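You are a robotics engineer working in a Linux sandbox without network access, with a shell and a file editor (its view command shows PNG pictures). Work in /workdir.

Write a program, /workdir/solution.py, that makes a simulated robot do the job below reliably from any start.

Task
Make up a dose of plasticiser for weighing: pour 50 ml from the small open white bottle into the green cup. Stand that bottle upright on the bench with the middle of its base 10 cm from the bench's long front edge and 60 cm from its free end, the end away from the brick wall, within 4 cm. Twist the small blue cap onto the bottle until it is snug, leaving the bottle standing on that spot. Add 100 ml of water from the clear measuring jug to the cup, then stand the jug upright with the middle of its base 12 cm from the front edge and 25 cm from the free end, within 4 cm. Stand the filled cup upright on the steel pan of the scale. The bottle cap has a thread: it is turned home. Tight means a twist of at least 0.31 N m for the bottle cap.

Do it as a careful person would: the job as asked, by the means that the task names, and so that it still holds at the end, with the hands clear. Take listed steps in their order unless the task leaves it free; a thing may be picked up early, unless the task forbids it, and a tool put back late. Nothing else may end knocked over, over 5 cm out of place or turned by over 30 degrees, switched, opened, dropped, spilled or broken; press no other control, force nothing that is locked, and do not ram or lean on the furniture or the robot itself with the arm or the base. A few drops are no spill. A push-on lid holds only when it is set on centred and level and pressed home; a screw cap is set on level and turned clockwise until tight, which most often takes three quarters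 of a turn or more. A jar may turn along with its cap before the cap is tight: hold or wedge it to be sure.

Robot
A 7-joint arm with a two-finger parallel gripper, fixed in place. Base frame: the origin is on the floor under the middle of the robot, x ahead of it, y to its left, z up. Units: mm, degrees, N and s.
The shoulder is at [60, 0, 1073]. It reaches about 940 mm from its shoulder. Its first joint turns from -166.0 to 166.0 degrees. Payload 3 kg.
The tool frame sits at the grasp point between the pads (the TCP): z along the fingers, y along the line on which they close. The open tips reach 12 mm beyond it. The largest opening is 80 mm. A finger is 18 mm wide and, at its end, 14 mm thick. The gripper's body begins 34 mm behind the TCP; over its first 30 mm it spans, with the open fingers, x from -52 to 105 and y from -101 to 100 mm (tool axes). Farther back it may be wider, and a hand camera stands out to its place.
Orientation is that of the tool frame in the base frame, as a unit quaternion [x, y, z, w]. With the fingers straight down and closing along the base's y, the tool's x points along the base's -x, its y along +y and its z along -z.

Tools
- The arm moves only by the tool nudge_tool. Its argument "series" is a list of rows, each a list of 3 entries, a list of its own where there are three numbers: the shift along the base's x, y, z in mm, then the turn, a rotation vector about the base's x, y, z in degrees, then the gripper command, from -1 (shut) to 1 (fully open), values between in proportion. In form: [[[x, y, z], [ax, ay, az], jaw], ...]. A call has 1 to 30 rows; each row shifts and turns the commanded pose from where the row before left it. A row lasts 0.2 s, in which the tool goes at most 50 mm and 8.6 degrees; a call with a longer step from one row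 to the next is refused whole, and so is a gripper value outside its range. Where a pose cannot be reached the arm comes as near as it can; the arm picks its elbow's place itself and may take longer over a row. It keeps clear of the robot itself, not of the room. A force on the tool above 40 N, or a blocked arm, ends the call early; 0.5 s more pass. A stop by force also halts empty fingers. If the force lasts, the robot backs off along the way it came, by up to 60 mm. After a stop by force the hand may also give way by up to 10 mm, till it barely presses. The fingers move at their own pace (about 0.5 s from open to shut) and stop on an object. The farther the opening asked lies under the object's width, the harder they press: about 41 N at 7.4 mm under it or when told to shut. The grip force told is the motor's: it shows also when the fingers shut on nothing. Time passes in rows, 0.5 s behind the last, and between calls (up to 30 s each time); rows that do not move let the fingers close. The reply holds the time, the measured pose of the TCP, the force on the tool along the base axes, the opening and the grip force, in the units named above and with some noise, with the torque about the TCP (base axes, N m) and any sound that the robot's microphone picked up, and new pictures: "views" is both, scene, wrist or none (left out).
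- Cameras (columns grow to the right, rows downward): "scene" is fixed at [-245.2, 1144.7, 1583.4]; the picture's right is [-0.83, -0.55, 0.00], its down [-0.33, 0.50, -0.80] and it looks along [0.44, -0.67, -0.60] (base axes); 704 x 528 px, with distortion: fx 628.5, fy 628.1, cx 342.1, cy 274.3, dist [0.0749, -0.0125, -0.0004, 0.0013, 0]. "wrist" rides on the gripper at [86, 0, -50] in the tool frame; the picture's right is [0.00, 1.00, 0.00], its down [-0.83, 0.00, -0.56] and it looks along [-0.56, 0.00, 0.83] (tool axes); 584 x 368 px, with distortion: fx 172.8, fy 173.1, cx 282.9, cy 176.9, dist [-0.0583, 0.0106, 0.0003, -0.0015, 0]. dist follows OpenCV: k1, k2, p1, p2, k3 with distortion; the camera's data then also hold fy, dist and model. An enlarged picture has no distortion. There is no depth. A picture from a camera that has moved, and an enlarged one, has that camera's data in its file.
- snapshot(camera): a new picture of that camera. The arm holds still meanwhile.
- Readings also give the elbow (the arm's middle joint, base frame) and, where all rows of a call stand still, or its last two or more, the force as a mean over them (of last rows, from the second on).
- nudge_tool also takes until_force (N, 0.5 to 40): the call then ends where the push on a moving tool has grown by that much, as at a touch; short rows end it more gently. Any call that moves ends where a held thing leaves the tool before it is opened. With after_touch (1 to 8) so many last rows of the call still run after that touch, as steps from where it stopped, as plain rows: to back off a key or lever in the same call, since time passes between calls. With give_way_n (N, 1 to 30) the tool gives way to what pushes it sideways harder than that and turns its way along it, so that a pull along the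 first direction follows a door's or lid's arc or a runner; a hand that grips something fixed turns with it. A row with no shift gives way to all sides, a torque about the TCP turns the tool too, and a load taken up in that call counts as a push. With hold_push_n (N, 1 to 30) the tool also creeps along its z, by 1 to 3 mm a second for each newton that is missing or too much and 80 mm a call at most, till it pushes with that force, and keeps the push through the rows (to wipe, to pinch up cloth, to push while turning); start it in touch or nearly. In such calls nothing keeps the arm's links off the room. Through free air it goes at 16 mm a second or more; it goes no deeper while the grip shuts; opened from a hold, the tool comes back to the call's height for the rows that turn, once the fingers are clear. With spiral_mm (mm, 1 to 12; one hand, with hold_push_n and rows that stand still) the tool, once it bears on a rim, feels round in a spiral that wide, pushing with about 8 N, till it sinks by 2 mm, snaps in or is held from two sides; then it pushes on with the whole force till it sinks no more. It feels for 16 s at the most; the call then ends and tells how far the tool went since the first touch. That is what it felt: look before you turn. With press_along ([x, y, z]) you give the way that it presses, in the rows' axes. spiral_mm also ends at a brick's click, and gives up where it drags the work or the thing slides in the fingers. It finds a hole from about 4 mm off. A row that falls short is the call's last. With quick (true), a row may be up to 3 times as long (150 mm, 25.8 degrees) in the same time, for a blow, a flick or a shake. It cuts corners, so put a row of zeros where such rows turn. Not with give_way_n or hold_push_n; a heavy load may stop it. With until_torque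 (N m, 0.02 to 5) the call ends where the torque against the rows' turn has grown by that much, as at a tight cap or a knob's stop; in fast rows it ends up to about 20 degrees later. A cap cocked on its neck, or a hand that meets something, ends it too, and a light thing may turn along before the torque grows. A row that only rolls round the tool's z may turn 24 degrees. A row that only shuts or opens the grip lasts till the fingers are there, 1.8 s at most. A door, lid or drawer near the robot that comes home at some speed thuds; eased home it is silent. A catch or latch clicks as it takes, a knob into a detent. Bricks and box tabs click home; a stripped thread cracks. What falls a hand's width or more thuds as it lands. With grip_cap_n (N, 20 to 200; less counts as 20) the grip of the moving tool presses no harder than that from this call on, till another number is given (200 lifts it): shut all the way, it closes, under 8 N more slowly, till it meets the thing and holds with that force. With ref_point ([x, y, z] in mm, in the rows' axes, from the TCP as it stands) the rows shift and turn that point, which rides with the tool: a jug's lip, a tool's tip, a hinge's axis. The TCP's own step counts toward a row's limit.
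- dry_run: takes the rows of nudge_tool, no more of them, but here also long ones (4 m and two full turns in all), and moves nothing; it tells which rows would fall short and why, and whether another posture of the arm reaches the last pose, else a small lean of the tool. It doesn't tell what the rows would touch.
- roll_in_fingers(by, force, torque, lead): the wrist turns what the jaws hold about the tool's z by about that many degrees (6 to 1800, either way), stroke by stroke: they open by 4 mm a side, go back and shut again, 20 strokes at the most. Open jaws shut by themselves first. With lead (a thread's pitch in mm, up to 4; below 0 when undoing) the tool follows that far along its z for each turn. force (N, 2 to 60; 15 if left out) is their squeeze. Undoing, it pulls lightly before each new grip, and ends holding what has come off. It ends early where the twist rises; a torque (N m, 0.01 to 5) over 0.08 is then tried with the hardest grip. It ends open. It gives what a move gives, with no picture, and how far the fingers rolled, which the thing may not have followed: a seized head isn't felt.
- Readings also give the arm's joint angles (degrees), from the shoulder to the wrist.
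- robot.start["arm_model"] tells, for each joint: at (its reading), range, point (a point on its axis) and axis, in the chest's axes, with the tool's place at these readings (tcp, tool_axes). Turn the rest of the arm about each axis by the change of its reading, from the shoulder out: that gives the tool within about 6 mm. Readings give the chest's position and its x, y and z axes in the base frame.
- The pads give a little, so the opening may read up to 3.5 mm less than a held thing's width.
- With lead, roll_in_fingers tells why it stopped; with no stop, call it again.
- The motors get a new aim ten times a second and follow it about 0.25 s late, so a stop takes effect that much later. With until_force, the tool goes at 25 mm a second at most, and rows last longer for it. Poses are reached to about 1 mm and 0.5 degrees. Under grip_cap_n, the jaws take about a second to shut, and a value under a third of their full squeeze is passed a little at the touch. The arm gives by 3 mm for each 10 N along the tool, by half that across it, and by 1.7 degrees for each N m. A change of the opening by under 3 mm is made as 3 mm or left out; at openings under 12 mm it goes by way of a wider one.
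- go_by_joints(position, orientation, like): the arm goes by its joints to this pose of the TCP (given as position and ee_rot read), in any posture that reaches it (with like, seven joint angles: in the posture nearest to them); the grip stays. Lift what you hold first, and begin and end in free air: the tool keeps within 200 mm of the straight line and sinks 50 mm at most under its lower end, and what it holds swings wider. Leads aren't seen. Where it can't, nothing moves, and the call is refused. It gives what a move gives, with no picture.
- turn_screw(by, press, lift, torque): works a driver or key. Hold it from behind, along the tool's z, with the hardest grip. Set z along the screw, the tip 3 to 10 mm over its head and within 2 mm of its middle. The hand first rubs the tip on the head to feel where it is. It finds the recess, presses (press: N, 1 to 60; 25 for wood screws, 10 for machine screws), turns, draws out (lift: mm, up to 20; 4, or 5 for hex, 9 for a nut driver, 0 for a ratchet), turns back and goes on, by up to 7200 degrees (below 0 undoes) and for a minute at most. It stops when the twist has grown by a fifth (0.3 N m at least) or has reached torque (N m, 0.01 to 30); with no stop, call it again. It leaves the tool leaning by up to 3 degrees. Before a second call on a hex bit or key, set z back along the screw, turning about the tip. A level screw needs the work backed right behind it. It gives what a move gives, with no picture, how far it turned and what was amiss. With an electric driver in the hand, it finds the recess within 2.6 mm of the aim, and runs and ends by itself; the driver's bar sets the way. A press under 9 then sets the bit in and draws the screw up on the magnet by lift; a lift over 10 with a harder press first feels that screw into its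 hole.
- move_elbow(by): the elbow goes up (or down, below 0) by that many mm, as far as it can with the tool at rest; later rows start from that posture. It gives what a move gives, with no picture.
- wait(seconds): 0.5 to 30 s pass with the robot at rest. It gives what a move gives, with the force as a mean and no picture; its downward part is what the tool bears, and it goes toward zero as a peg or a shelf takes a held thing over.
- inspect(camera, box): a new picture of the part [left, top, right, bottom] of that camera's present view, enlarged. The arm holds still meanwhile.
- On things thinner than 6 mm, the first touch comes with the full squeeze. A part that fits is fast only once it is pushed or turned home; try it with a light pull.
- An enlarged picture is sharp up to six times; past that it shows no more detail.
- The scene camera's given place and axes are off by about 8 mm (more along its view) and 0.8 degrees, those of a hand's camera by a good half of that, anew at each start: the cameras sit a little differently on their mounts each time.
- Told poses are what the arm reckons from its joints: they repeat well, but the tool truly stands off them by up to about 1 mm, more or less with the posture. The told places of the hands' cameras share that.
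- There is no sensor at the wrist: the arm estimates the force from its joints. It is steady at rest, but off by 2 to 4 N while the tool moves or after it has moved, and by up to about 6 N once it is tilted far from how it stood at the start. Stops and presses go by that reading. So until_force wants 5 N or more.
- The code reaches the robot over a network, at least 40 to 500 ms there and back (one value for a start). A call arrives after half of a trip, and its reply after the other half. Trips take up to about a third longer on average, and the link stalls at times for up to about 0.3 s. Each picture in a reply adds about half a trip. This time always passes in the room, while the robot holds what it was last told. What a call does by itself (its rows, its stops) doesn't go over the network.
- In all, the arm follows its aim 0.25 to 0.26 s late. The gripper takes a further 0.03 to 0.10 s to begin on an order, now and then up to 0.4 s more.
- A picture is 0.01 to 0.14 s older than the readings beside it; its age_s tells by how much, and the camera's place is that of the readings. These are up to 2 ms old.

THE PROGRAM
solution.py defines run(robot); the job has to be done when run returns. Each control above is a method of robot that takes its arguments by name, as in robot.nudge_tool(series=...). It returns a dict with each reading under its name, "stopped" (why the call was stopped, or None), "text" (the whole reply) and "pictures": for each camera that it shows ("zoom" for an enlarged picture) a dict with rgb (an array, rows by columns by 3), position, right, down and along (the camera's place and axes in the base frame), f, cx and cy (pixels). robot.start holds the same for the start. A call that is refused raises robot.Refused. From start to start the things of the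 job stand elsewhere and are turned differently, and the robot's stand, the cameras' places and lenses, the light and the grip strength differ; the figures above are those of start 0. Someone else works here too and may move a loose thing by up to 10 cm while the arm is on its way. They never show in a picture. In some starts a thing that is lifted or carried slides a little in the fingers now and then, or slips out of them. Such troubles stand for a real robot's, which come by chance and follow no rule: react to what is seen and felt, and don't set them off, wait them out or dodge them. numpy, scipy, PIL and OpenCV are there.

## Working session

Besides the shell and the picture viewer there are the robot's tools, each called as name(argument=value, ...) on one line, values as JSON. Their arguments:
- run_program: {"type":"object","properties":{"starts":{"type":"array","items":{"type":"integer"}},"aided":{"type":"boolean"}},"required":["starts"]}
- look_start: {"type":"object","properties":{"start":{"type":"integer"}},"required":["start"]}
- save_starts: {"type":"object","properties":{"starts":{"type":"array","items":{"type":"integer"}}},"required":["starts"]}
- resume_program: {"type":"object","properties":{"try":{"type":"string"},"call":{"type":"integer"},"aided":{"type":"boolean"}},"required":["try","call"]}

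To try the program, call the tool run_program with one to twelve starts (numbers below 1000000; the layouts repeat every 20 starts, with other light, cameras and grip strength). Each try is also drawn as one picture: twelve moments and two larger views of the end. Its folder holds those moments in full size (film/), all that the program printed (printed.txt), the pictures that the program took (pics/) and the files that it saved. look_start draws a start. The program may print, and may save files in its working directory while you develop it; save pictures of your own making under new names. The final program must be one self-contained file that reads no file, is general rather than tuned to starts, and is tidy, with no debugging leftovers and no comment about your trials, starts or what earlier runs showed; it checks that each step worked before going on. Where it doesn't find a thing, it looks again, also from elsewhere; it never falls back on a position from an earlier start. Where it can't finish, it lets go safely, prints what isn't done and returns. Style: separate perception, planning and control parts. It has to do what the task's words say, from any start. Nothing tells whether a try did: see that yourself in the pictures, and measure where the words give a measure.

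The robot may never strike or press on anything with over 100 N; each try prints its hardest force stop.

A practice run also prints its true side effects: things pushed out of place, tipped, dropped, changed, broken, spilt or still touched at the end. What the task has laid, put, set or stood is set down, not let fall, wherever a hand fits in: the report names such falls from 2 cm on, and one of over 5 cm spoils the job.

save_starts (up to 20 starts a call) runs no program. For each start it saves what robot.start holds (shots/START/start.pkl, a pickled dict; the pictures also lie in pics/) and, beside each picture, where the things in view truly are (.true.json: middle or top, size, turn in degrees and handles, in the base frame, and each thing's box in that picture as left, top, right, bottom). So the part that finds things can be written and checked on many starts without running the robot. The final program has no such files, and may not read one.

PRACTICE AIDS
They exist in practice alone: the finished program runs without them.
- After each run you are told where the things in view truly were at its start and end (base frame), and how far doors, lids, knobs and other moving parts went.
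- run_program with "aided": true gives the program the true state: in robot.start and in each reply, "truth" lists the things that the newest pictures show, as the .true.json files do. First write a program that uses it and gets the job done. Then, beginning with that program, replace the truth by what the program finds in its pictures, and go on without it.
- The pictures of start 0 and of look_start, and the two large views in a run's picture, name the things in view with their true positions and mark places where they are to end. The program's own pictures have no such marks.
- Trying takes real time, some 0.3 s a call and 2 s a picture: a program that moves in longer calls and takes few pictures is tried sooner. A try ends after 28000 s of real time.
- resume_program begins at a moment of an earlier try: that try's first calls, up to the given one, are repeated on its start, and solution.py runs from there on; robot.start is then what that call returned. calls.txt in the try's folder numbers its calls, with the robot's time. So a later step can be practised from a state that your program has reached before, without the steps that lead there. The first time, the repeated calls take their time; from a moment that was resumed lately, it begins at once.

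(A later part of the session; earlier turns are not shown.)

```bash
cd /workdir; cat src/50_hands.py; cat src/60_job.py
```

```text
class Loose(Trouble):
    """A thing has slid so far in the fingers that it is to be put down and gripped anew."""


def exceeds(slide, limits):
    return np.linalg.norm(slide[:3]) >= limits[0] or abs(slide[3]) >= limits[1]


class Handler:
    """Takes things up and puts them down, checking by eye and by touch."""

    SLIDE = {"bottle": (3.0, 2.0), "jug": (4.0, 2.5), "cap": (2.5, 4.0)}     # the least shift and turn that count
    LOOSE = {"bottle": (4.5, 4.5), "jug": (7.0, 9.0), "cap": (2.5, 4.0)}     # those that call for a new grip
    NEW_GRIPS = 5

    def __init__(self, arm, observer, planner):
        self.arm, self.observer, self.planner, self.scene = arm, observer, planner, planner.scene
        self.grip = None        # how the hand holds something, if it does
        self.key = None         # that thing's stance
        self.origin = None      # where it stood
        self.taken = None       # its pose in the tool when it was gripped
        self.looks = None       # that pose as the camera saw it
        self.slide = None       # how it has slid since
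        self.new_grips = collections.Counter()

    @property
    def held(self):
        """The held thing's name and its present pose."""
        return self.grip.name, self.arm.tool @ self.grip.held

    def go_to_hover(self, plans):
        """Open the fingers and go to the start of the best of these plans. Gives that plan, or None."""
        plans = [plan for plan in plans if plan.hover is not None]
        choice = plans and self.planner.best_way(self.arm.joints, np.array([plan.hover for plan in plans]),
                                                 np.array([plan.merit for plan in plans]), self.arm.gap)
        if not choice:
            return None
        self.arm.grip(plans[choice[0]].grip.opening)
        self.arm.swing(choice[1])
        return plans[choice[0]]

    def pick(self, name, planning):
        """Find a thing, take it up in the best way that planning offers and give that plan."""
        for _ in range(4):
            self.observer.locate(name)
            self.observer.check_others(name)
            plan = self.go_to_hover(planning())
            if plan is not None and self.take(plan.grip, plan.yaw):
                return plan
        raise Trouble(f"the {name} could not be taken up")

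    def take(self, grip, yaw):
        """From the hover go in, grip and lift a little; back out if the thing has moved or isn't held."""
        arm, scene, name = self.arm, self.scene, grip.name
        planned, passed = scene.foot[name], []
        for offset in grip.way_in:
            passed.append(grip.tool_at(upright_key(scene.foot[name], yaw), offset))
            arm.glide(passed[-1], 120.0)
            seen = self.observer.confirm(name, scene.foot[name], yaw, strictness=0.75)
            turned = name == "jug" and abs(wrap(scene.yaw[name] - yaw)) > 8.0
            if not seen or turned or np.linalg.norm(scene.foot[name] - planned) > 9.0:
                break
        else:
            key = upright_key(scene.foot[name], yaw)
            arm.glide(grip.tool_at(key, grip.way_in[-1]))
            if not arm.press(grip.tool_at(key)[:3, 3] - arm.aim[:3, 3], 9.0, 4.0):
                if self.close_on(grip, self.centred(grip, key) if name == "cap" else key):
                    return True
            arm.grip(grip.opening)
        arm.glide(np.array(passed[::-1]), 120.0)
        return False

    def centred(self, grip, key):
        """Pinch a thing where it lies and come back a quarter turn on, so that it is on the tool's axis."""
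        turned = key + [0.0, 0.0, 0.0, 90.0, 0.0]
        self.arm.grip(SHUT)
        self.arm.grip(grip.opening)
        self.arm.glide(np.array([grip.tool_at(each, 25.0 * UP) for each in (key, turned)]), 80.0, 40.0)
        self.arm.glide(grip.tool_at(turned), 30.0)
        return turned

    def close_on(self, grip, key):
        """Shut the fingers and try the hold with a small lift."""
        self.arm.grip(SHUT)
        if not grip.gap[0] <= self.arm.gap <= grip.gap[1]:
            return False
        self.grip, self.key, self.origin = copy.copy(grip), key, key[:3]
        self.taken, self.slide = grip.held, np.zeros(4)
        del self.scene.foot[grip.name]
        if grip.name in self.SLIDE:
            self.looks = slid(fit_held(self.view_hold(), grip.name, self.arm.tool, grip.held)[0], grip.held)[0]
        self.lift(12.0, 30.0)
        return True

    def lift(self, height, speed=50.0):
        self.carry([np.r_[self.key[:2], max(self.key[2], self.origin[2] + height), self.key[3:]]], speed)

    def carry(self, keys, speed=120.0, turn_speed=28.0):
        """Take the held thing through key stances."""
        keys = np.array([self.key] + list(keys))
        try:
            self.arm.glide(key_path(keys[None], self.grip.held, 20.0, 4.0)[0], speed, turn_speed)
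            self.key = keys[-1]
        except Trouble:
            self.key = key_of(self.held[1], self.key[3])
            raise
        finally:
            self.check_hold()

    def check_hold(self):
        if self.arm.gap < self.grip.gap[0] or "left the tool" in (self.arm.reading["stopped"] or ""):
            name, self.grip = self.grip.name, None
            self.scene.foot[name] = np.r_[self.key[:2], BENCH_Z]
            raise Trouble(f"the {name} slipped out of the fingers")

    def view_hold(self):
        name, frame = self.held
        return self.observer.close_up_of(name, frame[:3, 3], 10.0) if name == "cap" else self.observer.wide()

    def watch_hold(self):
        """Look how the thing sits in the fingers and allow for any slide. Tells whether it has slid."""
        name = self.grip.name
        if name not in self.SLIDE:
            return False
        slide, rating, gain = fit_held(self.view_hold(), name, self.arm.tool, self.looks, self.slide)
        if rating < 0.3 or gain < 0.06 or not exceeds(slide - self.slide, self.SLIDE[name]):
            return False
        self.slide, self.grip.held = slide, slid(slide, self.taken)[0]
        return True

    def demand_firm_hold(self):
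        name = self.grip.name
        if exceeds(self.slide, self.LOOSE[name]) and self.new_grips[name] < self.NEW_GRIPS:
            self.new_grips[name] += 1
            raise Loose(f"the {name} has slid in the fingers")

    def put_down(self, goal):
        """Carry the held thing to a goal, set it down and draw the hand back."""
        name = self.grip.name
        height = {"cup": CUP_CARRY_HEIGHT, "cap": CAP_CARRY_HEIGHT}.get(name, CARRY_HEIGHT)
        if abs(self.key[4]) < 5.0:
            self.lift(height - (self.origin[2] - BENCH_Z))
        merits, paths = placings(self.planner, self.grip, self.arm.joints[None], self.key[None], goal, height)
        if merits[0] < 0.0:
            raise Trouble(f"there is no free way for the {name}")
        self.carry(paths[0, 1:4])
        self.watch_hold()
        self.carry(paths[0, 4:], 80.0)
        self.set_down(goal[2])

    def set_down(self, level):
        """Lower the held thing until it stands, let go and draw the hand back."""
        arm, grip = self.arm, self.grip
        self.watch_hold()
        self.carry([np.r_[self.key[:2], level + 25.0, self.key[3], 0.0]], 50.0)
        for _ in range(3):
            touched = arm.press(-45.0 * UP, 8.0, 1.5)
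            self.check_hold()
            if touched and self.held[1][2, 3] < level + 4.0:
                break
        if not touched:
            raise Trouble(f"the {grip.name} found nothing to stand on")
        self.scene.foot[grip.name], self.scene.yaw[grip.name] = np.r_[self.held[1][:2, 3], level], self.key[3]
        self.grip = None
        arm.grip(grip.opening)
        turned = stance(upright_key(np.zeros(3), self.key[3]))
        arm.glide(np.array([pose(carried(turned, offset)) @ arm.aim for offset in grip.way_in[::-1]]), 100.0)

    def let_go(self):
        """After a mishap: stand whatever is still in the fingers on the bench and take the hand clear."""
        arm = self.arm
        try:
            if self.grip is not None:
                self.observer.check_others(held=self.held)
                self.put_down(free_spot(self.planner, self.grip.name, np.r_[self.origin[:2], BENCH_Z], 60.0)[0])
                return
        except Trouble:
            if self.grip is not None:
                self.carry([np.r_[self.key[:4], 0.0]])
                self.scene.foot[self.grip.name], self.grip = np.r_[self.key[:2], BENCH_Z], None
        arm.aim = arm.tool
        if arm.opening == SHUT and arm.gap > 0.6 and arm.reading["gripper_force"] > 5.0:
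            for _ in range(5):
                if arm.press(-75.0 * UP, 8.0, 2.5):
                    break
        if arm.opening == SHUT:
            arm.grip(OPEN if arm.gap > 8.0 or arm.tool[2, 2] > -0.7 else 30.0)
        self.draw_back()

    def draw_back(self):
        """Leave along the fingers and rise, unless there is more room straight up."""
        arm = self.arm
        back, rise = -70.0 * arm.tool[:3, 2], max(BENCH_Z + 260.0 - arm.tool[2, 3], 10.0) * UP
        ways = np.array([[pose(offset) @ arm.aim for offset in np.r_[np.linspace(0.0 * first, first, 4), np.linspace(first, last, 6)]]
                         for first, last in ((back, back * [1.0, 1.0, 0.0] + np.maximum(rise, back * UP)), (0.3 * rise, rise))])
        near = tuple(name for name, foot in self.scene.foot.items() if np.linalg.norm((foot - arm.tool[:3, 3])[:2]) < 70.0)
        safety = self.planner.follow(np.array([arm.joints] * 2), ways, arm.gap, touching=near + ("bench",))[0]
        arm.glide(ways[int(safety[0] < min(safety[1], 0.2))], 80.0)


class Doser:
    """Pours a dose into the cup in dips, each a little steeper than the last, and reads the level between them."""

    FIRST_TILT = {"bottle": 60.0, "jug": 42.0}      # up to which even a well filled vessel keeps everything
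    SHARE = 0.85                                    # of what is missing that one dip is to pour
    CLOSE_ENOUGH = 2.5
    DRAIN_TIME = 7.0

    def __init__(self, handler, name, amount):
        self.handler, self.name, self.amount = handler, name, amount
        self.arm, self.observer, self.scene = handler.arm, handler.observer, handler.scene
        self.tilt = self.FIRST_TILT[name]           # the steepest at which the vessel has run dry
        self.before = None                          # what the cup held at first
        self.poured = 0.0

    @property
    def done(self):
        return self.poured > self.amount - self.CLOSE_ENOUGH

    def pour(self, goal):
        """With the vessel in the hand, pour until the dose is in the cup."""
        handler = self.handler
        pouring, course = Pouring(handler.planner, handler.grip, goal), None
        handler.lift(CARRY_HEIGHT)
        for _ in range(40):
            if course is None:
                course = self.go_to_gauge(pouring)
            if handler.watch_hold():
                leans = key_of(handler.held[1], handler.key[3])[4] - handler.key[4]
                self.tilt += min(leans, 0.0) - 1.5 * (self.poured > 0.0)
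                handler.carry([pouring.gauge_key(*course)], 50.0, 10.0)
            if not self.gauge():
                course = None
            elif self.done:
                return
            elif self.tilt > pouring.high - 1.0:
                raise Trouble(f"the {self.name} has run empty after {self.poured:.0f} ml")
            else:
                handler.demand_firm_hold()
                self.dip(pouring, *course)
        raise Trouble(f"only {self.poured:.0f} ml have come out of the {self.name}")

    def go_to_gauge(self, pouring):
        """Choose the heading to pour in and go where the camera looks into the cup: (yaw, side)."""
        merit, _, yaw, side = pouring.headings(self.arm.joints[None], self.handler.key[None])
        if merit < 0.0:
            raise Trouble(f"there is no room to pour from the {self.name}")
        self.handler.carry(pouring.to_gauge(self.handler.key, yaw, side)[1:])
        return yaw, side

    def gauge(self):
        """Read how much has been poured. If the cup has been moved, find it again instead and say no."""
        handler, cup = self.handler, self.scene.foot["cup"]
        view = self.observer.confirm("cup", cup, reach=12.0, held=handler.held)
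        if view is None:
            if not self.observer.spot("cup", held=handler.held):
                aside = handler.key + np.r_[90.0 * heading(bearing(handler.key[:3] - cup)) + 40.0 * UP, 0.0, 0.0]
                if handler.grip.rate(handler.planner, self.arm.joints, [[handler.key, aside]])[0][0] > 0.0:
                    handler.carry([aside])
                if not self.observer.spot("cup", held=handler.held):
                    raise Trouble("the cup is no longer in view")
            return False
        level = read_level(view, self.scene.foot["cup"])
        if level is None or cup_volume(level) < (self.before or 0.0) + self.poured - 8.0:
            raise Trouble("the level in the cup is not to be seen")
        volume = cup_volume(level)
        self.before = volume if self.before is None else self.before
        self.poured = volume - self.before
        return True

    def dip(self, pouring, yaw, side):
        """Tilt the vessel over the cup, let it run dry at that tilt and come back."""
        handler = self.handler
        tilt = next_tilt(self.name, self.tilt, self.SHARE * (self.amount - self.poured))
        way = pouring.dip(yaw, side, max(self.tilt - 5.0, pouring.low))
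        handler.carry(way[1:])
        handler.carry(pouring.tilting(yaw, handler.key[4], tilt - 0.8), turn_speed=4.0)
        lag = handler.key[4] - key_of(handler.held[1], yaw)[4]
        handler.carry([pour_key(self.name, pouring.cup, yaw, tilt + lag)], turn_speed=2.0)
        self.arm.rest(self.DRAIN_TIME)
        self.tilt = max(self.tilt, key_of(handler.held[1], yaw)[4])
        handler.carry(pouring.tilting(yaw, handler.key[4], way[-1][4]) + way[::-1])


class Capper:
    """Sets the cap on the bottle, runs it down its thread and tightens it."""

    RUNNING_PUSH = 12.0
    FIRM_PUSH = 37.5        # the bench's friction under this push is what holds the bottle against the twist
    TWIST_ERROR = 0.05      # how far the arm's reading of the twist may be off
    PECKS = np.vstack([np.zeros((1, 3)), circle(1.2, 6), circle(2.2, 12)])

    def __init__(self, handler):
        self.handler = handler
        self.arm, self.observer, self.planner, self.scene = handler.arm, handler.observer, handler.planner, handler.scene
        self.grip = cap_grip()
        self.sank = []          # for each turn on the thread, whether the cap went down
        self.twist = 0.0
        self.begun = False

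    @property
    def roll(self):
        return np.degrees(self.arm.joints[6])

    def set_on(self):
        """Fetch the cap and seat it level on the neck."""
        handler = self.handler
        handler.pick("cap", lambda: cap_plans(self.planner))
        handler.lift(CAP_CARRY_HEIGHT, 80.0)
        over = upright_key(self.scene.foot["bottle"], handler.key[3], CAP_CARRY_HEIGHT)
        if handler.grip.rate(self.planner, self.arm.joints, [[handler.key, over]])[0][0] < 0.0:
            raise Trouble("there is no free way for the cap")
        handler.carry([over])
        self.seat(self.sight_mouth())
        self.scene.capped = True
        handler.grip = None

    def sight_mouth(self):
        """The middle of the mouth, seen from two sides so that the camera's own errors cancel."""
        handler, feet = self.handler, []
        for turn in (self.roll - STROKE[0] - 180.0, 180.0):
            handler.carry([handler.key + [0.0, 0.0, 0.0, turn, 0.0]], turn_speed=40.0)
            foot = self.scene.foot["bottle"]
            view = self.observer.close_up(foot + circle(MOUTH_RADIUS + 12.0, 12) + HEIGHT["bottle"] * UP)
            foot, rating = fit_mouth(view, foot)
            if rating < 0.4:
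                raise Trouble("the bottle's mouth is not where it stood")
            feet.append(foot)
        self.scene.foot["bottle"] = np.mean(feet, 0)
        return self.scene.foot["bottle"] + HEIGHT["bottle"] * UP

    def seat(self, mouth):
        """Lower the cap over the neck; where it meets the rim, lift it and try again close by."""
        handler, yaw = self.handler, self.handler.key[3]
        handler.watch_hold()
        handler.demand_firm_hold()
        for offset in self.PECKS:
            handler.carry([upright_key(mouth + offset, yaw, 4.0)], 40.0)
            handler.carry([upright_key(mouth + offset, yaw, -4.5)], 10.0)
            if self.arm.tool[2, 3] - self.arm.aim[2, 3] < 1.4:
                self.arm.bear_down(self.RUNNING_PUSH)
                if mouth[2] - 18.0 < handler.held[1][2, 3] < mouth[2] - 6.0:
                    return
                self.arm.bear_down(0.0)
            handler.carry([upright_key(mouth + offset, yaw, 4.0)], 30.0)
        handler.lift(CAP_CARRY_HEIGHT)
        raise Trouble("the cap does not go over the neck")

    def come_back(self):
        """Return to a cap that already sits on the bottle."""
        foot = self.observer.locate("bottle") + CAP_HOME * UP
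        if self.handler.go_to_hover(plans_over_cap(self.planner, foot)) is None:
            raise Trouble("there is no free way to the cap")

    def release(self):
        """Take the push off, so that no finger drags the cap along, and open."""
        self.arm.shift(self.arm.tool[:3, 3] - self.arm.aim[:3, 3] + 2.5 * UP, 30.0)
        self.arm.grip(self.grip.opening)

    def regrip(self):
        """Let go, turn back to the start of a stroke and grip the cap anew, level and with the whole pads."""
        arm = self.arm
        self.release()
        foot, yaw = self.scene.foot["bottle"] + CAP_HOME * UP, bearing(arm.aim[:3, 0])
        keys = [upright_key(foot, yaw + turn) for turn in (0.0, 0.0, self.roll - STROKE[0])]
        arm.glide(key_path([keys], self.grip.held)[0], 60.0, 40.0)
        if arm.press(-4.0 * UP, 9.0):
            raise Trouble("the fingers met the bottle")
        arm.grip(SHUT)
        if not self.grip.gap[0] <= arm.gap <= self.grip.gap[1]:
            raise Trouble("the fingers missed the cap")

    def turn(self, angle, push, drop=0.0, step=8.0):
        """Turn the cap on under a push. Gives how far it sank, or None if that was cut short."""
        arm = self.arm
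        if self.roll + angle > STROKE[1] + 10.0 or arm.tool[2, 3] < BENCH_Z + CAP_HOME + 3.0:
            self.regrip()
        if abs(arm.push - push) > 2.5 and not arm.bear_down(push, 0.7 if push > 30.0 else 2.0):
            return None
        before = arm.tool[2, 3]
        if arm.twist(angle, drop, step):
            return None
        self.scene.foot["bottle"] = np.r_[arm.tool[:2, 3], BENCH_Z]
        return before - arm.tool[2, 3]

    def run_down(self):
        """Turn the cap under a light push until it has gone down its thread and sinks no more."""
        drop = THREAD_LEAD * 70.0 / 360.0
        for _ in range(14):
            sunk = self.turn(70.0, self.RUNNING_PUSH, drop)
            if sunk is not None:
                self.sank.append(sunk > 0.45 * drop)
            if sum(self.sank) >= 2 and not any(self.sank[-2:]):
                return
        raise Trouble("the cap does not run down its thread")

    def mean_twist(self, push, count):
        """The twist that the arm reads as it turns the cap on in small steps under this push."""
        twists = []
        for _ in range(2 * count):
            if self.turn(4.0, push, step=2.0) is not None:
                twists.append(self.arm.reading["wrist_torque"][2])
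            if len(twists) == count:
                return np.mean(twists[3:])
        raise Trouble("the push on the cap does not stay steady")

    def tighten(self):
        """Press the bottle onto the bench and turn until it has been dragged round for a while."""
        self.regrip()
        idle = self.mean_twist(0.0, 14)
        for _ in range(3):
            self.twist = max(self.twist, self.mean_twist(self.FIRM_PUSH, 18) - idle)
            if self.twist > TIGHT:
                return
        if self.twist < TIGHT - self.TWIST_ERROR:
            raise Trouble(f"the cap's twist came to only {self.twist:.2f} N m")

    def close(self):
        """Do what is left to do of the capping, and take the hand clear."""
        if self.scene.capped:
            self.come_back()
        else:
            self.set_on()
        try:
            self.regrip()
            self.run_down()
            self.tighten()
        finally:
            self.release()
            self.arm.shift(90.0 * UP)


# ======================================================================================
# The job
# ======================================================================================

class Job:
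    """The steps of the task. Each can be begun again after a mishap and goes on from where it was."""

    TRIES = 5
    LEAST_ROOM = 14.0

    def __init__(self, robot):
        self.arm, self.scene = Arm(robot), Scene()
        self.planner = Planner(self.scene)
        self.observer = Observer(self.arm, self.planner)
        self.handler = Handler(self.arm, self.observer, self.planner)
        self.capper = Capper(self.handler)
        self.dosers = {"bottle": Doser(self.handler, "bottle", PLASTICISER_DOSE), "jug": Doser(self.handler, "jug", WATER_DOSE)}

    def steps(self):
        return [("find the bench and the things", self.observer.survey),
                ("pour the plasticiser", lambda: self.dose("bottle")),
                ("stand the bottle on its spot", lambda: self.stand("bottle")),
                ("cap the bottle", self.cap),
                ("add the water", lambda: self.dose("jug")),
                ("stand the jug on its spot", lambda: self.stand("jug")),
                ("stand the cup on the scale", self.weigh),
                ("check that all is in place", self.check)]

    def attempt(self, step):
        """Do a step, and after a mishap free the hand and begin it again. Gives what the step reports."""
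        failures = 0
        while True:
            try:
                return step()
            except Trouble as trouble:
                print(f"Mishap: {trouble}.")
                self.free_hand()
                failures += not isinstance(trouble, Loose)
                if failures == self.TRIES:
                    raise

    def free_hand(self):
        try:
            self.handler.let_go()
        except Trouble as trouble:
            print(f"Mishap while letting go: {trouble}.")

    def goal_of(self, name):
        """Where a vessel is to stand; the cup is moved away first if it is in the way."""
        spot = self.scene.bench.point(*SPOTS[name])
        if free_spot(self.planner, name, spot)[1] < self.LEAST_ROOM and self.scene.foot["cup"][2] < PAN_Z:
            if self.handler.grip is not None:
                self.handler.let_go()
            plan = self.handler.pick("cup", lambda: cup_plans(self.planner, [clear_place(self.planner)]))
            self.handler.put_down(plan.goal)
        goal, room = free_spot(self.planner, name, spot)
        if room < 5.0:
            raise Trouble(f"the {name}'s spot is not free")
        return goal

    def take_vessel(self, name):
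        """Have a vessel in the hand; gives where it is to stand."""
        goal = self.goal_of(name)
        if self.handler.grip is None:
            self.handler.pick(name, lambda: vessel_plans(self.planner, name, goal))
        return goal

    def dose(self, name):
        doser = self.dosers[name]
        try:
            doser.pour(self.take_vessel(name))
        except Trouble:
            doser.tilt -= 2.0 * (doser.poured > 0.0)
            raise
        return f"{doser.poured:.0f} ml"

    def miss(self, name):
        """Look how far a vessel stands from its spot."""
        return np.linalg.norm(self.observer.locate(name) - self.scene.bench.point(*SPOTS[name]))

    def stand(self, name):
        for _ in range(3):
            if self.handler.grip is None and (miss := self.miss(name)) < SPOT_TOLERANCE - 10.0:
                return f"{miss:.0f} mm off"
            self.handler.put_down(self.take_vessel(name))
        raise Trouble(f"the {name} does not stay on its spot")

    def cap(self):
        if self.capper.begun:
            self.stand("bottle")
        self.capper.begun = True
        self.capper.close()
        return f"{self.capper.twist:.2f} N m, " + self.stand("bottle")

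    def weigh(self):
        scene = self.scene
        goals = [scene.pan - nearer * heading(scene.bench.yaw + 90.0) for nearer in (0.0, 20.0, 40.0, 55.0)]
        for _ in range(3):
            if scene.foot["cup"][2] == PAN_Z:
                offset = np.abs(scene.bench.local(self.observer.locate("cup")) - scene.bench.local(scene.pan))[:2]
                if (offset + OUTLINE["cup"][0, 0] < np.array(PAN_SIZE) / 2.0).all():
                    return f"{np.linalg.norm(offset):.0f} mm from the pan's middle"
            self.handler.put_down(self.handler.pick("cup", lambda: cup_plans(self.planner, goals)).goal)
        raise Trouble("the cup does not stay on the pan")

    def check(self):
        return ", ".join(f"{name} {self.stand(name)}" for name in SPOTS)


def run(robot):
    job = Job(robot)
    steps = job.steps()
    for index, (title, step) in enumerate(steps):
        try:
            report = job.attempt(step)
        except Trouble:
            print("Not done: " + "; ".join(title for title, _ in steps[index:]) + ".")
            return
        print(f"Done: {title}" + (f" ({report})." if report else "."))
```

run_program(starts=[21], aided=true)

```text
start 21: the program ran to its end; ended at 856 s after 372 calls; force stops 2, the hardest at 42 N; side effects: none; picture: runs/027_start21/film.png
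truly, at the start (base frame, mm): plasticiser bottle middle [594.0, 405.0, 932.0], turned 170.0 degrees; mixing cup middle [307.0, 422.0, 893.0], turned -81.0 degrees; front of the bench top [750.0, 390.0, 850.0], turned 0.0 degrees; measuring jug middle [89.0, 440.0, 922.0], turned -15.0 degrees; bench scale pan top [190.0, 842.0, 955.0], turned 0.0 degrees; scrubbing brush middle [147.0, 582.0, 892.0], turned 2.0 degrees; masonry sponge middle [320.0, 582.0, 873.0]; bench scale tare button middle [250.0, 678.0, 914.0], slid to -0.0 (shut 0.0, open 2.0); mortar dropping middle [450.0, 582.0, 861.0], turned 100.0 degrees; bench scale middle [190.0, 822.0, 1060.0], turned 0.0 degrees
truly, at the end (base frame, mm): plasticiser bottle middle [466.0, 361.0, 932.0], turned -103.0 degrees; mixing cup middle [307.0, 422.0, 893.0], turned -81.0 degrees; front of the bench top [750.0, 390.0, 850.0], turned 0.0 degrees; measuring jug middle [89.0, 440.0, 922.0], turned -15.0 degrees; bottle cap middle [466.0, 361.0, 1010.0], turned -69.0 degrees; masonry sponge middle [320.0, 582.0, 873.0]; mortar dropping middle [450.0, 582.0, 861.0], turned 100.0 degrees; half brick middle [570.0, 617.0, 878.0], turned 8.0 degrees; bench scale tare button middle [250.0, 678.0, 914.0], slid to -0.0 (shut 0.0, open 2.0); scrubbing brush middle [147.0, 582.0, 892.0], turned 2.0 degrees
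truly, parts that move: bench scale tare button slides from 0 (shut) to 2 (open) mm: -0 at the start, -0 to -0 on the way, -0 at the end; mortar pump slides from 0 (shut) to 35 (open) mm: -0 at the start, -0 to -0 on the way, -0 at the end; power isolator turns from -90 (shut) to 0 (open) degrees: 0 at the start, 0 to 0 on the way, 0 at the end; belt speed dial turns from -60 (shut) to 60 (open) degrees: 0 at the start, 0 to 0 on the way, 0 at the end; belt direction switch turns from -40 (shut) to 40 (open) degrees: 40 at the start, 40 to 40 on the way, 40 at the end; stop button slides from 0 (shut) to 5 (open) mm: -0 at the start, -0 to -0 on the way, -0 at the end; start button slides from 0 (shut) to 5 (open) mm: -0 at the start, -0 to -0 on the way, -0 at the end
0.40 N m, 14 mm off
```

```bash
cd /workdir; cat src/10_model.py src/35_manoeuvre.py
```

```text
"""Dose plasticiser and water into the green cup, cap the bottle and stand the cup on the scale.

The file has five parts: the known shapes, perception, planning, control, and the job itself.
Lengths are in mm, angles in degrees (joint angles in radians), volumes in ml.
"""
import collections
import copy
import itertools

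import cv2
import numpy as np
from scipy.ndimage import map_coordinates
from scipy.optimize import least_squares
from scipy.spatial.transform import Rotation

# ======================================================================================
# The task and the shapes of its things
# ======================================================================================

PLASTICISER_DOSE = 50.0
WATER_DOSE = 100.0
SPOTS = {"bottle": (600.0, 100.0), "jug": (250.0, 120.0)}       # from the bench's free end, from its front edge
SPOT_TOLERANCE = 40.0
TIGHT = 0.31                        # N m

BENCH_Z = 850.0
PAN_Z = 955.0
PAN_SIZE = (316.0, 230.0)
SCALE_FRONT = (196.0, 36.0)         # the housing's front edge: ahead of the pan's middle, over the bench

# Outlines of the round things as (radius, height) from the foot up.
OUTLINE = {
    "bottle": np.array([[35.0, 0.0], [35.0, 113.0], [16.4, 144.0], [16.4, 165.0]]),
    "cup": np.array([[39.0, 0.0], [51.85, 85.0]]),
    "jug": np.array([[50.0, 0.0], [60.0, 145.0]]),
    "cap": np.array([[19.0, 0.0], [19.0, 16.0]]),
}
HEIGHT = {name: outline[-1, 1] for name, outline in OUTLINE.items()}
INNER = {"bottle": np.array([[33.5, 3.0], [33.5, 113.0], [14.0, 144.0], [14.0, 165.0]]),
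         "jug": np.array([[47.5, 4.0], [57.5, 145.0]])}
CAP_HOME = 152.0                    # the height of the cap's lower edge when it is screwed down
THREAD_LEAD = 4.5
JUG_SPOUT = 70.5                    # the spout's tip from the jug's axis
JUG_HANDLE = (89.0, 102.5, 10.0)    # inner and outer face from the axis, half width
JUG_HANDLE_Z = (27.0, 138.0)

UP = np.array([0.0, 0.0, 1.0])


class Trouble(Exception):
    """A step did not work out."""


def heading(angle):
    """Level unit vector(s) at this angle from the base's x."""
    angle = np.radians(angle)
    return np.stack([np.cos(angle), np.sin(angle), np.zeros_like(angle)], -1)


def bearing(vector):
    return float(np.degrees(np.arctan2(vector[1], vector[0])))


def wrap(angle):
    return (angle + 180.0) % 360.0 - 180.0


def pose(position=(0.0, 0.0, 0.0), turn=(0.0, 0.0, 0.0)):
    """4 x 4 pose from a position and a rotation vector."""
    result = np.eye(4)
    result[:3, :3] = Rotation.from_rotvec(turn, degrees=True).as_matrix()
    result[:3, 3] = position
    return result


def aimed_pose(position, z, x):
    """Pose with its z along one direction and its x as near to another as can be."""
    z = np.asarray(z, float) / np.linalg.norm(z)
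    x = np.asarray(x, float) - z * (z @ x)
    x /= np.linalg.norm(x)
    result = pose(position)
    result[:3, :3] = np.column_stack([x, np.cross(z, x), z])
    return result


def stance(keys):
    """Pose(s) of a vessel from (x, y, z, yaw, tilt): its foot, where it pours to, how far it leans."""
    keys = np.asarray(keys, float)
    yaw, tilt = np.radians(keys[..., 3]), np.radians(keys[..., 4])
    cy, sy, ct, st = np.cos(yaw), np.sin(yaw), np.cos(tilt), np.sin(tilt)
    result = np.zeros(keys.shape[:-1] + (4, 4))
    result[..., :3, 0] = np.stack([cy * ct, sy * ct, -st], -1)
    result[..., :3, 1] = np.stack([-sy, cy, 0 * cy], -1)
    result[..., :3, 2] = np.stack([cy * st, sy * st, ct], -1)
    result[..., :3, 3] = keys[..., :3]
    result[..., 3, 3] = 1.0
    return result


def key_of(frame, yaw):
    """The stance nearest to a pose, its yaw taken near a given one."""
    yaw = yaw + wrap(bearing(frame[:3, 1]) - 90.0 - yaw)
    return np.r_[frame[:3, 3], yaw, np.degrees(np.arctan2(frame[:3, 2] @ heading(yaw), frame[2, 2]))]


def carried(frame, points):
    """Points given in a frame, expressed in that frame's parent."""
    return np.asarray(points, float) @ frame[:3, :3].T + frame[:3, 3]


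def turn_between(start, end):
    """Rotation vector(s) in the base's axes that lead from one pose to the other."""
    relative = end[..., :3, :3] @ np.swapaxes(start[..., :3, :3], -1, -2)
    return Rotation.from_matrix(relative.reshape(-1, 3, 3)).as_rotvec(degrees=True).reshape(relative.shape[:-1])


def blend(start, end, shares):
    """Poses on the straight way between two poses."""
    shares = np.asarray(shares, float)[:, None]
    result = np.tile(np.eye(4), (len(shares), 1, 1))
    result[:, :3, 3] = start[..., :3, 3] + shares * (end[..., :3, 3] - start[..., :3, 3])
    result[:, :3, :3] = (Rotation.from_rotvec(shares * turn_between(start, end), degrees=True).as_matrix()
                         @ start[..., :3, :3])
    return result


def circle(radius, count, start=0.0, end=360.0):
    return radius * heading(np.linspace(start, end, count, endpoint=False))


class Bench:
    """The bench's own axes: u from the free end along the front edge, v from that edge inward."""

    def __init__(self, corner, yaw):
        self.yaw = yaw
        self.frame = pose([corner[0], corner[1], BENCH_Z], [0.0, 0.0, yaw])

    def point(self, u, v, height=0.0):
        return carried(self.frame, [u, v, height])

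    def local(self, points):
        return (np.asarray(points) - self.frame[:3, 3]) @ self.frame[:3, :3]


class Scene:
    """What is known of the workplace: the bench, the pan's middle, and each thing's foot and yaw."""

    def __init__(self, bench=None):
        self.bench = bench
        self.pan = None
        self.foot = {}
        self.yaw = {}
        self.capped = False


# ---- grips, and the ways that the held things take

LIP = {"bottle": 16.0, "jug": JUG_SPOUT}
POUR_TILTS = {"bottle": (44.0, 96.0), "jug": (40.0, 80.0)}      # from where the lip is kept over the cup; the most
CARRY_HEIGHT = 115.0
GAUGE_HEIGHT = 330.0                # of the camera
YAW_STEP = 15.0

# A way to take a thing up: how good it is, the grip, the thing's yaw, the posture at the hover, where it is to go.
Plan = collections.namedtuple("Plan", "merit grip yaw hover goal")


class Grip:
    """A way to hold a thing: the tool's pose and its way in, both in the thing's frame."""

    def __init__(self, name, tool, way_in, opening, gap, gauges=()):
        self.name = name
        self.held = np.linalg.inv(tool)
        self.way_in = np.array(way_in, float)       # offsets from the grasp, the farthest first
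        self.opening = opening                      # on the way in
        self.gap = gap                              # least and most opening that means a hold
        self.gauges = gauges                        # (tilt, offset of the cup from the camera) with a free view

    def tool_at(self, key, offset=(0.0, 0.0, 0.0)):
        return stance(key) @ pose(offset) @ np.linalg.inv(self.held)

    def entry(self, keys, step=30.0):
        """Tool paths from the hover to the grasp for things at these stances."""
        corners = np.vstack([self.way_in, np.zeros(3)])
        offsets = [corners[:1]] + [np.linspace(a, b, int(np.linalg.norm(b - a) / step) + 2)[1:]
                                   for a, b in zip(corners, corners[1:])]
        return np.stack([self.tool_at(keys, offset) for offset in np.vstack(offsets)], -3)

    def rate(self, planner, joints, keys, touching=()):
        """How the arm would follow as it carries the thing through key stances."""
        return planner.without(self.name).follow(joints, key_path(keys, self.held), np.mean(self.gap),
                                                 load_balls(self.name, self.held), touching)


def bottle_grip():
    """Round the body, from the side; the bottle pours away from the hand."""
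    return Grip("bottle", aimed_pose([-6.0, 0.0, 80.0], [1.0, 0.0, -0.2126], UP), [[-70, 0, 120], [-70, 0, 0]],
                80.0, (62.0, 74.0), [(44.0, np.array([0.0, side * 190.0, 0.0])) for side in (-1, 1)])


def rim_grip(name, angle, side, slant=0.0, depth=18.0):
    """A pinch of the wall from above, at this angle round the rim, the hand slanted along the wall."""
    (low, _), (high, height) = OUTLINE[name]
    lean = (high - low) / height
    outward, along = heading(angle), side * heading(angle + 90.0)
    tool = aimed_pose((high - 1.0 - lean * depth) * outward + (height - depth) * UP, -UP - lean * outward, along)
    tool = tool @ pose(turn=[0.0, slant, 0.0])
    back = -tool[:3, 2]
    return Grip(name, tool, [100.0 * back + 30.0 * outward * (name == "cup"), 35.0 * back], 30.0, (0.6, 7.0),
                [(0.0, 145.0 * outward - 40.0 * along)])


def cap_grip():
    return Grip("cap", aimed_pose([0.0, 0.0, 13.5], -UP, heading(0.0)), [[0, 0, 90], [0, 0, 35]], 58.0, (33.0, 40.0))


def upright_key(foot, yaw, lift=0.0):
    return np.r_[foot + lift * UP, yaw, 0.0]


def merit_of(safety, travel):
    return safety - travel / 3000.0


def entries(planner, grip, keys, lift):
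    """Ways to take a thing up from these stances: (index of the stance, hover posture, safety, lifted posture)."""
    keys = np.array(keys)
    paths = grip.entry(keys)
    index, hover = postures(paths[:, 0])
    if not len(index):
        return index, hover, np.zeros(0), hover
    safety, joints, _ = planner.follow(hover, paths[index], grip.opening, touching=(grip.name, "bench"))
    lifts = np.stack([keys[index], keys[index] + [0.0, 0.0, lift, 0.0, 0.0]], 1)
    lift_safety, joints, _ = planner.follow(joints, key_path(lifts, grip.held), grip.opening, touching=(grip.name, "bench"))
    return index, hover, np.minimum(safety, lift_safety), joints


def safest(safety, joints, keep):
    """Indices of the few safest postures."""
    order = np.argsort(-safety - joint_margin(joints) / 1000.0)[:keep]
    return order[safety[order] >= safety[order[0]] - 0.25]


def transfers(key, goal, yaw, height):
    """Key stances from where a thing is held to just over its goal: straight, coming down early, and bowed."""
    top = max(key[2], BENCH_Z + height)
    start, end, over = np.r_[key[:2], top, key[3:]], np.r_[goal[:2], top, yaw, 0.0], upright_key(goal, yaw, 30.0)
    middle = (start + end) / 2.0
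    bow = np.r_[130.0 * heading(bearing(middle[:3] - ARM_FOOT)), 0.0, 0.0]
    return [[key, start, np.r_[middle[:4], 0.0], end, over],
            [key, start, middle, np.r_[(middle[:3] + end[:3]) / 2.0, end[3:]], over],
            [key, start, middle + bow, end, over]]


def placings(planner, grip, joints, keys, goal, height):
    """For each posture and stance the best way to put the held thing down: (merits, key stances)."""
    turns = np.arange(-150.0, 151.0, YAW_STEP * 2)
    paths = np.array([path for key in keys for turn in turns for path in transfers(key, goal, key[3] + turn, height)])
    index = np.repeat(np.arange(len(keys)), len(paths) // len(keys))
    safety, joints, travel = grip.rate(planner, joints[index], paths)
    yaws = paths[:, -1, 3]
    stands = np.array([upright_key(goal, yaw) for yaw in yaws])
    leave = planner.without(grip.name).follow(joints, grip.entry(stands)[:, ::-1], grip.opening, touching=("bench",))[0]
    if grip.name == "jug":
        handles = goal - JUG_HANDLE[1] * heading(yaws) + 40.0 * UP
        leave = np.minimum(leave, planner.distance(handles, ("jug", "bench")) / 60.0)
    merit = merit_of(np.minimum(safety, leave), travel).reshape(len(keys), -1)
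    return merit.max(1), paths[np.arange(len(keys)) * merit.shape[1] + merit.argmax(1)]


# ---- pouring

def pour_key(name, cup, yaw, tilt):
    """The stance that holds the lip as low over the cup as the vessel's side allows."""
    height = HEIGHT[name]
    heights = np.linspace(0.0, height, 60)
    radii = np.interp(heights, OUTLINE[name][:, 1], OUTLINE[name][:, 0])
    radii = np.maximum(radii, LIP[name] - 0.6 * (height - heights))
    c, s = np.cos(np.radians(tilt)), np.sin(np.radians(tilt))
    ahead, above = radii * c + heights * s, heights * c - radii * s
    back = 12.0 + ahead[-1]
    outside = np.maximum(back - ahead - OUTLINE["cup"][-1, 0], 0.0)
    room = 26.0
    needed = HEIGHT["cup"] + np.sqrt(np.maximum(room ** 2 - outside ** 2, 0.0)) - above
    lift = max(needed[outside < room].max(), 38.0 - above.min())
    return np.r_[cup - back * heading(yaw) + lift * UP, yaw, tilt]


class Pouring:
    """The stances of a vessel that pours into the cup, and the search for good headings for them."""

    def __init__(self, planner, grip, goal):
        self.planner, self.grip, self.goal = planner, grip, goal
        self.low, self.high = POUR_TILTS[grip.name]

    @property
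    def cup(self):
        return self.planner.scene.foot["cup"]

    def gauge_key(self, yaw, side):
        """The stance from which the camera looks past the vessel into the cup."""
        tilt, offset = self.grip.gauges[side]
        key = np.array([0.0, 0.0, 0.0, yaw, tilt])
        camera = (self.grip.tool_at(key) @ WRIST_CAMERA)[:3, 3]
        key[:3] = self.cup + GAUGE_HEIGHT * UP - carried(pose(turn=[0, 0, yaw]), offset) - camera
        return key

    def to_gauge(self, key, yaw, side):
        gauge = self.gauge_key(yaw, side)
        return [key, np.r_[key[:2], max(key[2], gauge[2]), key[3:]], gauge]

    def tilting(self, yaw, start, end, count=None):
        tilts = np.linspace(start, end, count or int(abs(end - start) / 6.0) + 2)
        return [pour_key(self.grip.name, self.cup, yaw, tilt) for tilt in tilts]

    def dip(self, yaw, side, tilt):
        """From the gauging stance to pouring at this tilt."""
        gauge, keys = self.gauge_key(yaw, side), self.tilting(yaw, self.low, tilt)
        return [gauge, np.r_[keys[0][:2], max(gauge[2], keys[0][2]), keys[0][3:]]] + keys

    def headings(self, joints, keys, keep=12):
        """The best of all ways on from these postures and stances: (merit, which of them, yaw, side)."""
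        options = list(itertools.product(range(len(keys)), np.arange(-180.0, 181.0, YAW_STEP), range(len(self.grip.gauges))))
        options = [(i, keys[i, 3] + turn, side) for i, turn, side in options]
        safety, joints, travel = self.grip.rate(self.planner, joints[[i for i, _, _ in options]],
                                                [self.to_gauge(keys[i], yaw, side) for i, yaw, side in options])
        good = np.flatnonzero(safety >= min(safety.max(), LEAST_SAFETY))
        dip_safety, _, dip_travel = self.grip.rate(self.planner, joints[good],
                                                   [self.dip(*options[i][1:], self.high) for i in good], ("cup",))
        merit = merit_of(np.minimum(safety[good], dip_safety), travel[good] + dip_travel)
        best = np.argsort(-merit)[:keep]
        gauges = np.array([self.gauge_key(*options[i][1:]) for i in good[best]])
        merit = np.minimum(merit[best], 0.1 + placings(self.planner, self.grip, joints[good[best]], gauges,
                                                       self.goal, CARRY_HEIGHT)[0])
        return (merit.max(),) + options[good[best[np.argmax(merit)]]]

    def pickings(self, yaws):
        """The best way to pick the vessel up with one of these yaws: (merit, yaw, posture at the hover)."""
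        foot = self.planner.scene.foot[self.grip.name]
        index, hover, safety, joints = entries(self.planner, self.grip, [upright_key(foot, yaw) for yaw in yaws], CARRY_HEIGHT)
        if not len(index):
            return -np.inf, 0.0, None
        good = safest(safety, joints, 10)
        merit, which, _, _ = self.headings(joints[good], np.array([upright_key(foot, yaws[i], CARRY_HEIGHT) for i in index[good]]))
        return min(merit, safety[good[which]]), yaws[index[good[which]]], hover[good[which]]


def vessel_plans(planner, name, goal):
    """Ways to take up a vessel for pouring. The jug is pinched beside its handle, where it hangs steadiest."""
    if name == "bottle":
        grip = bottle_grip()
        merit, yaw, hover = Pouring(planner, grip, goal).pickings(np.arange(0.0, 360.0, YAW_STEP))
        return [Plan(merit, grip, yaw, hover, goal)]
    plans = []
    for liking, angle, slants in ((1.0, 153.0, (0.0,)), (0.9, 153.0, (15.0, -15.0)), (0.6, 125.0, (0.0, 15.0, -15.0))):
        for way_round, side, slant in itertools.product((1, -1), (1, -1), slants):
            grip = rim_grip(name, way_round * angle, side, slant, 16.0 if slant else 22.0)
            merit, yaw, hover = Pouring(planner, grip, goal).pickings([planner.scene.yaw[name]])
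            plans.append(Plan(liking * merit, grip, yaw, hover, goal))
        if max(plan.merit for plan in plans) > 0.55 * liking:
            break
    return plans


def capacity(name):
    """How much a vessel keeps at each tilt: (tilts, volumes)."""
    inner = INNER[name]
    x, z = np.meshgrid(np.arange(-60.0, 60.0, 0.25), np.arange(inner[0, 1], HEIGHT[name], 0.25))
    cells = 2.0 * np.sqrt(np.maximum(np.interp(z, inner[:, 1], inner[:, 0]) ** 2 - x * x, 0.0)) * 0.25 ** 2 / 1000.0
    tilts = np.arange(POUR_TILTS[name][0], POUR_TILTS[name][1] + 0.1, 2.0)
    return tilts, np.array([cells[(z - HEIGHT[name]) * np.cos(tilt) < (x - LIP[name] + 2.5) * np.sin(tilt)].sum()
                            for tilt in np.radians(tilts)])


def next_tilt(name, tilt, amount):
    """The tilt that pours this amount at the most from a vessel that has run dry at a given tilt."""
    tilts, volumes = capacity(name)
    return float(np.interp(amount - np.interp(tilt, tilts, volumes), -volumes, tilts))


# ---- the cup and the cap

CUP_CARRY_HEIGHT = 200.0
CAP_CARRY_HEIGHT = 210.0
STROKE = (-150.0, 65.0)             # the last joint's angles between which the cap is turned


def cup_plans(planner, goals):
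    """Ways to take up the cup for one of these goals, the first liked best."""
    foot, yaws = planner.scene.foot["cup"], np.arange(0.0, 360.0, 20.0)
    plans = []
    for slant, side in itertools.product((0.0, 20.0), (1, -1)):
        grip = rim_grip("cup", 0.0, side, slant)
        index, hover, safety, joints = entries(planner, grip, [upright_key(foot, yaw) for yaw in yaws], CUP_CARRY_HEIGHT)
        if not len(index):
            continue
        good = safest(safety, joints, 24)
        keys = np.array([upright_key(foot, yaws[i], CUP_CARRY_HEIGHT) for i in index[good]])
        for goal in goals:
            merit = np.minimum(safety[good], placings(planner, grip, joints[good], keys, goal, CUP_CARRY_HEIGHT)[0])
            best = good[np.argmax(merit)]
            liking = 1.0 - slant / 70.0 - np.linalg.norm(goal - goals[0]) / 200.0
            plans.append(Plan(merit.max() * liking, grip, yaws[index[best]], hover[best], goal))
            if merit.max() > 0.9:
                break
        if max(plan.merit for plan in plans) > 0.72:
            break
    return plans


def cap_plans(planner):
    """Ways to take up the cap that leave room for a second grip a quarter turn on."""
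    foot, yaws, grip = planner.scene.foot["cap"], np.arange(0.0, 360.0, YAW_STEP), cap_grip()
    index, hover, safety, joints = entries(planner, grip, [upright_key(foot, yaw) for yaw in yaws], 25.0)
    if not len(index):
        return []
    keys = [[upright_key(foot, yaws[i] + turn, lift) for turn, lift in ((0, 25), (90, 25), (90, 0), (90, 60))]
            for i in index]
    turn_safety, joints, _ = planner.follow(joints, key_path(keys, grip.held), grip.opening, touching=("cap", "bench"))
    merit = np.minimum(safety, turn_safety) - np.abs(np.degrees(joints[:, 6]) - np.mean(STROKE)) / 1000.0
    return [Plan(merit[i], grip, yaws[index[i]], hover[i], None) for i in np.argsort(-merit)[:4]]


def plans_over_cap(planner, foot):
    """Ways to grip the cap where it sits on the bottle, at the start of a stroke."""
    yaws, grip = np.arange(0.0, 360.0, YAW_STEP), cap_grip()
    index, hover, safety, joints = entries(planner.without("bottle"), grip, [upright_key(foot, yaw) for yaw in yaws], 1.0)
    merit = safety - np.abs(np.degrees(joints[:, 6]) - STROKE[0]) / 500.0
    return [Plan(merit[i], grip, yaws[index[i]], hover[i], None) for i in np.argsort(-merit)[:4]]


def room_at(planner, name, places):
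    """How much room a thing would have at each of these places."""
    balls = body_balls(name)[:8 * max(1, int(HEIGHT[name] / 35))]
    return (planner.distance(places[:, None] + balls[:, :3], (name, "bench")) - balls[:, 3]).min(1)


def free_spot(planner, name, spot, reach=21.0):
    """The place on the bench near a spot that leaves a thing room: (place, room)."""
    places = spot + np.vstack([np.zeros((1, 3))] + [circle(reach * share, 16) for share in (0.33, 0.67, 1.0)])
    room = np.minimum(room_at(planner, name, places), planner.scene.bench.local(places)[:, 1] - OUTLINE[name][0, 0] + 15.0)
    best = np.argmax(np.minimum(room, 35.0) - 10.0 * np.linalg.norm(places - spot, axis=1) / reach)
    return places[best], room[best]


def clear_place(planner):
    """A place for the cup between the two spots that is out of the way of both."""
    scene = planner.scene
    places = grid(scene.bench.frame, np.arange(330.0, 560.0, 10.0), np.arange(80.0, 200.0, 10.0)).reshape(-1, 3)
    room = room_at(planner, "cup", places)
    for name, spot in SPOTS.items():
        apart = np.linalg.norm(places - scene.bench.point(*spot), axis=1)
        room = np.minimum(room, apart - OUTLINE[name][:, 0].max() - OUTLINE["cup"][-1, 0])
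    return places[np.argmax(room)]
```

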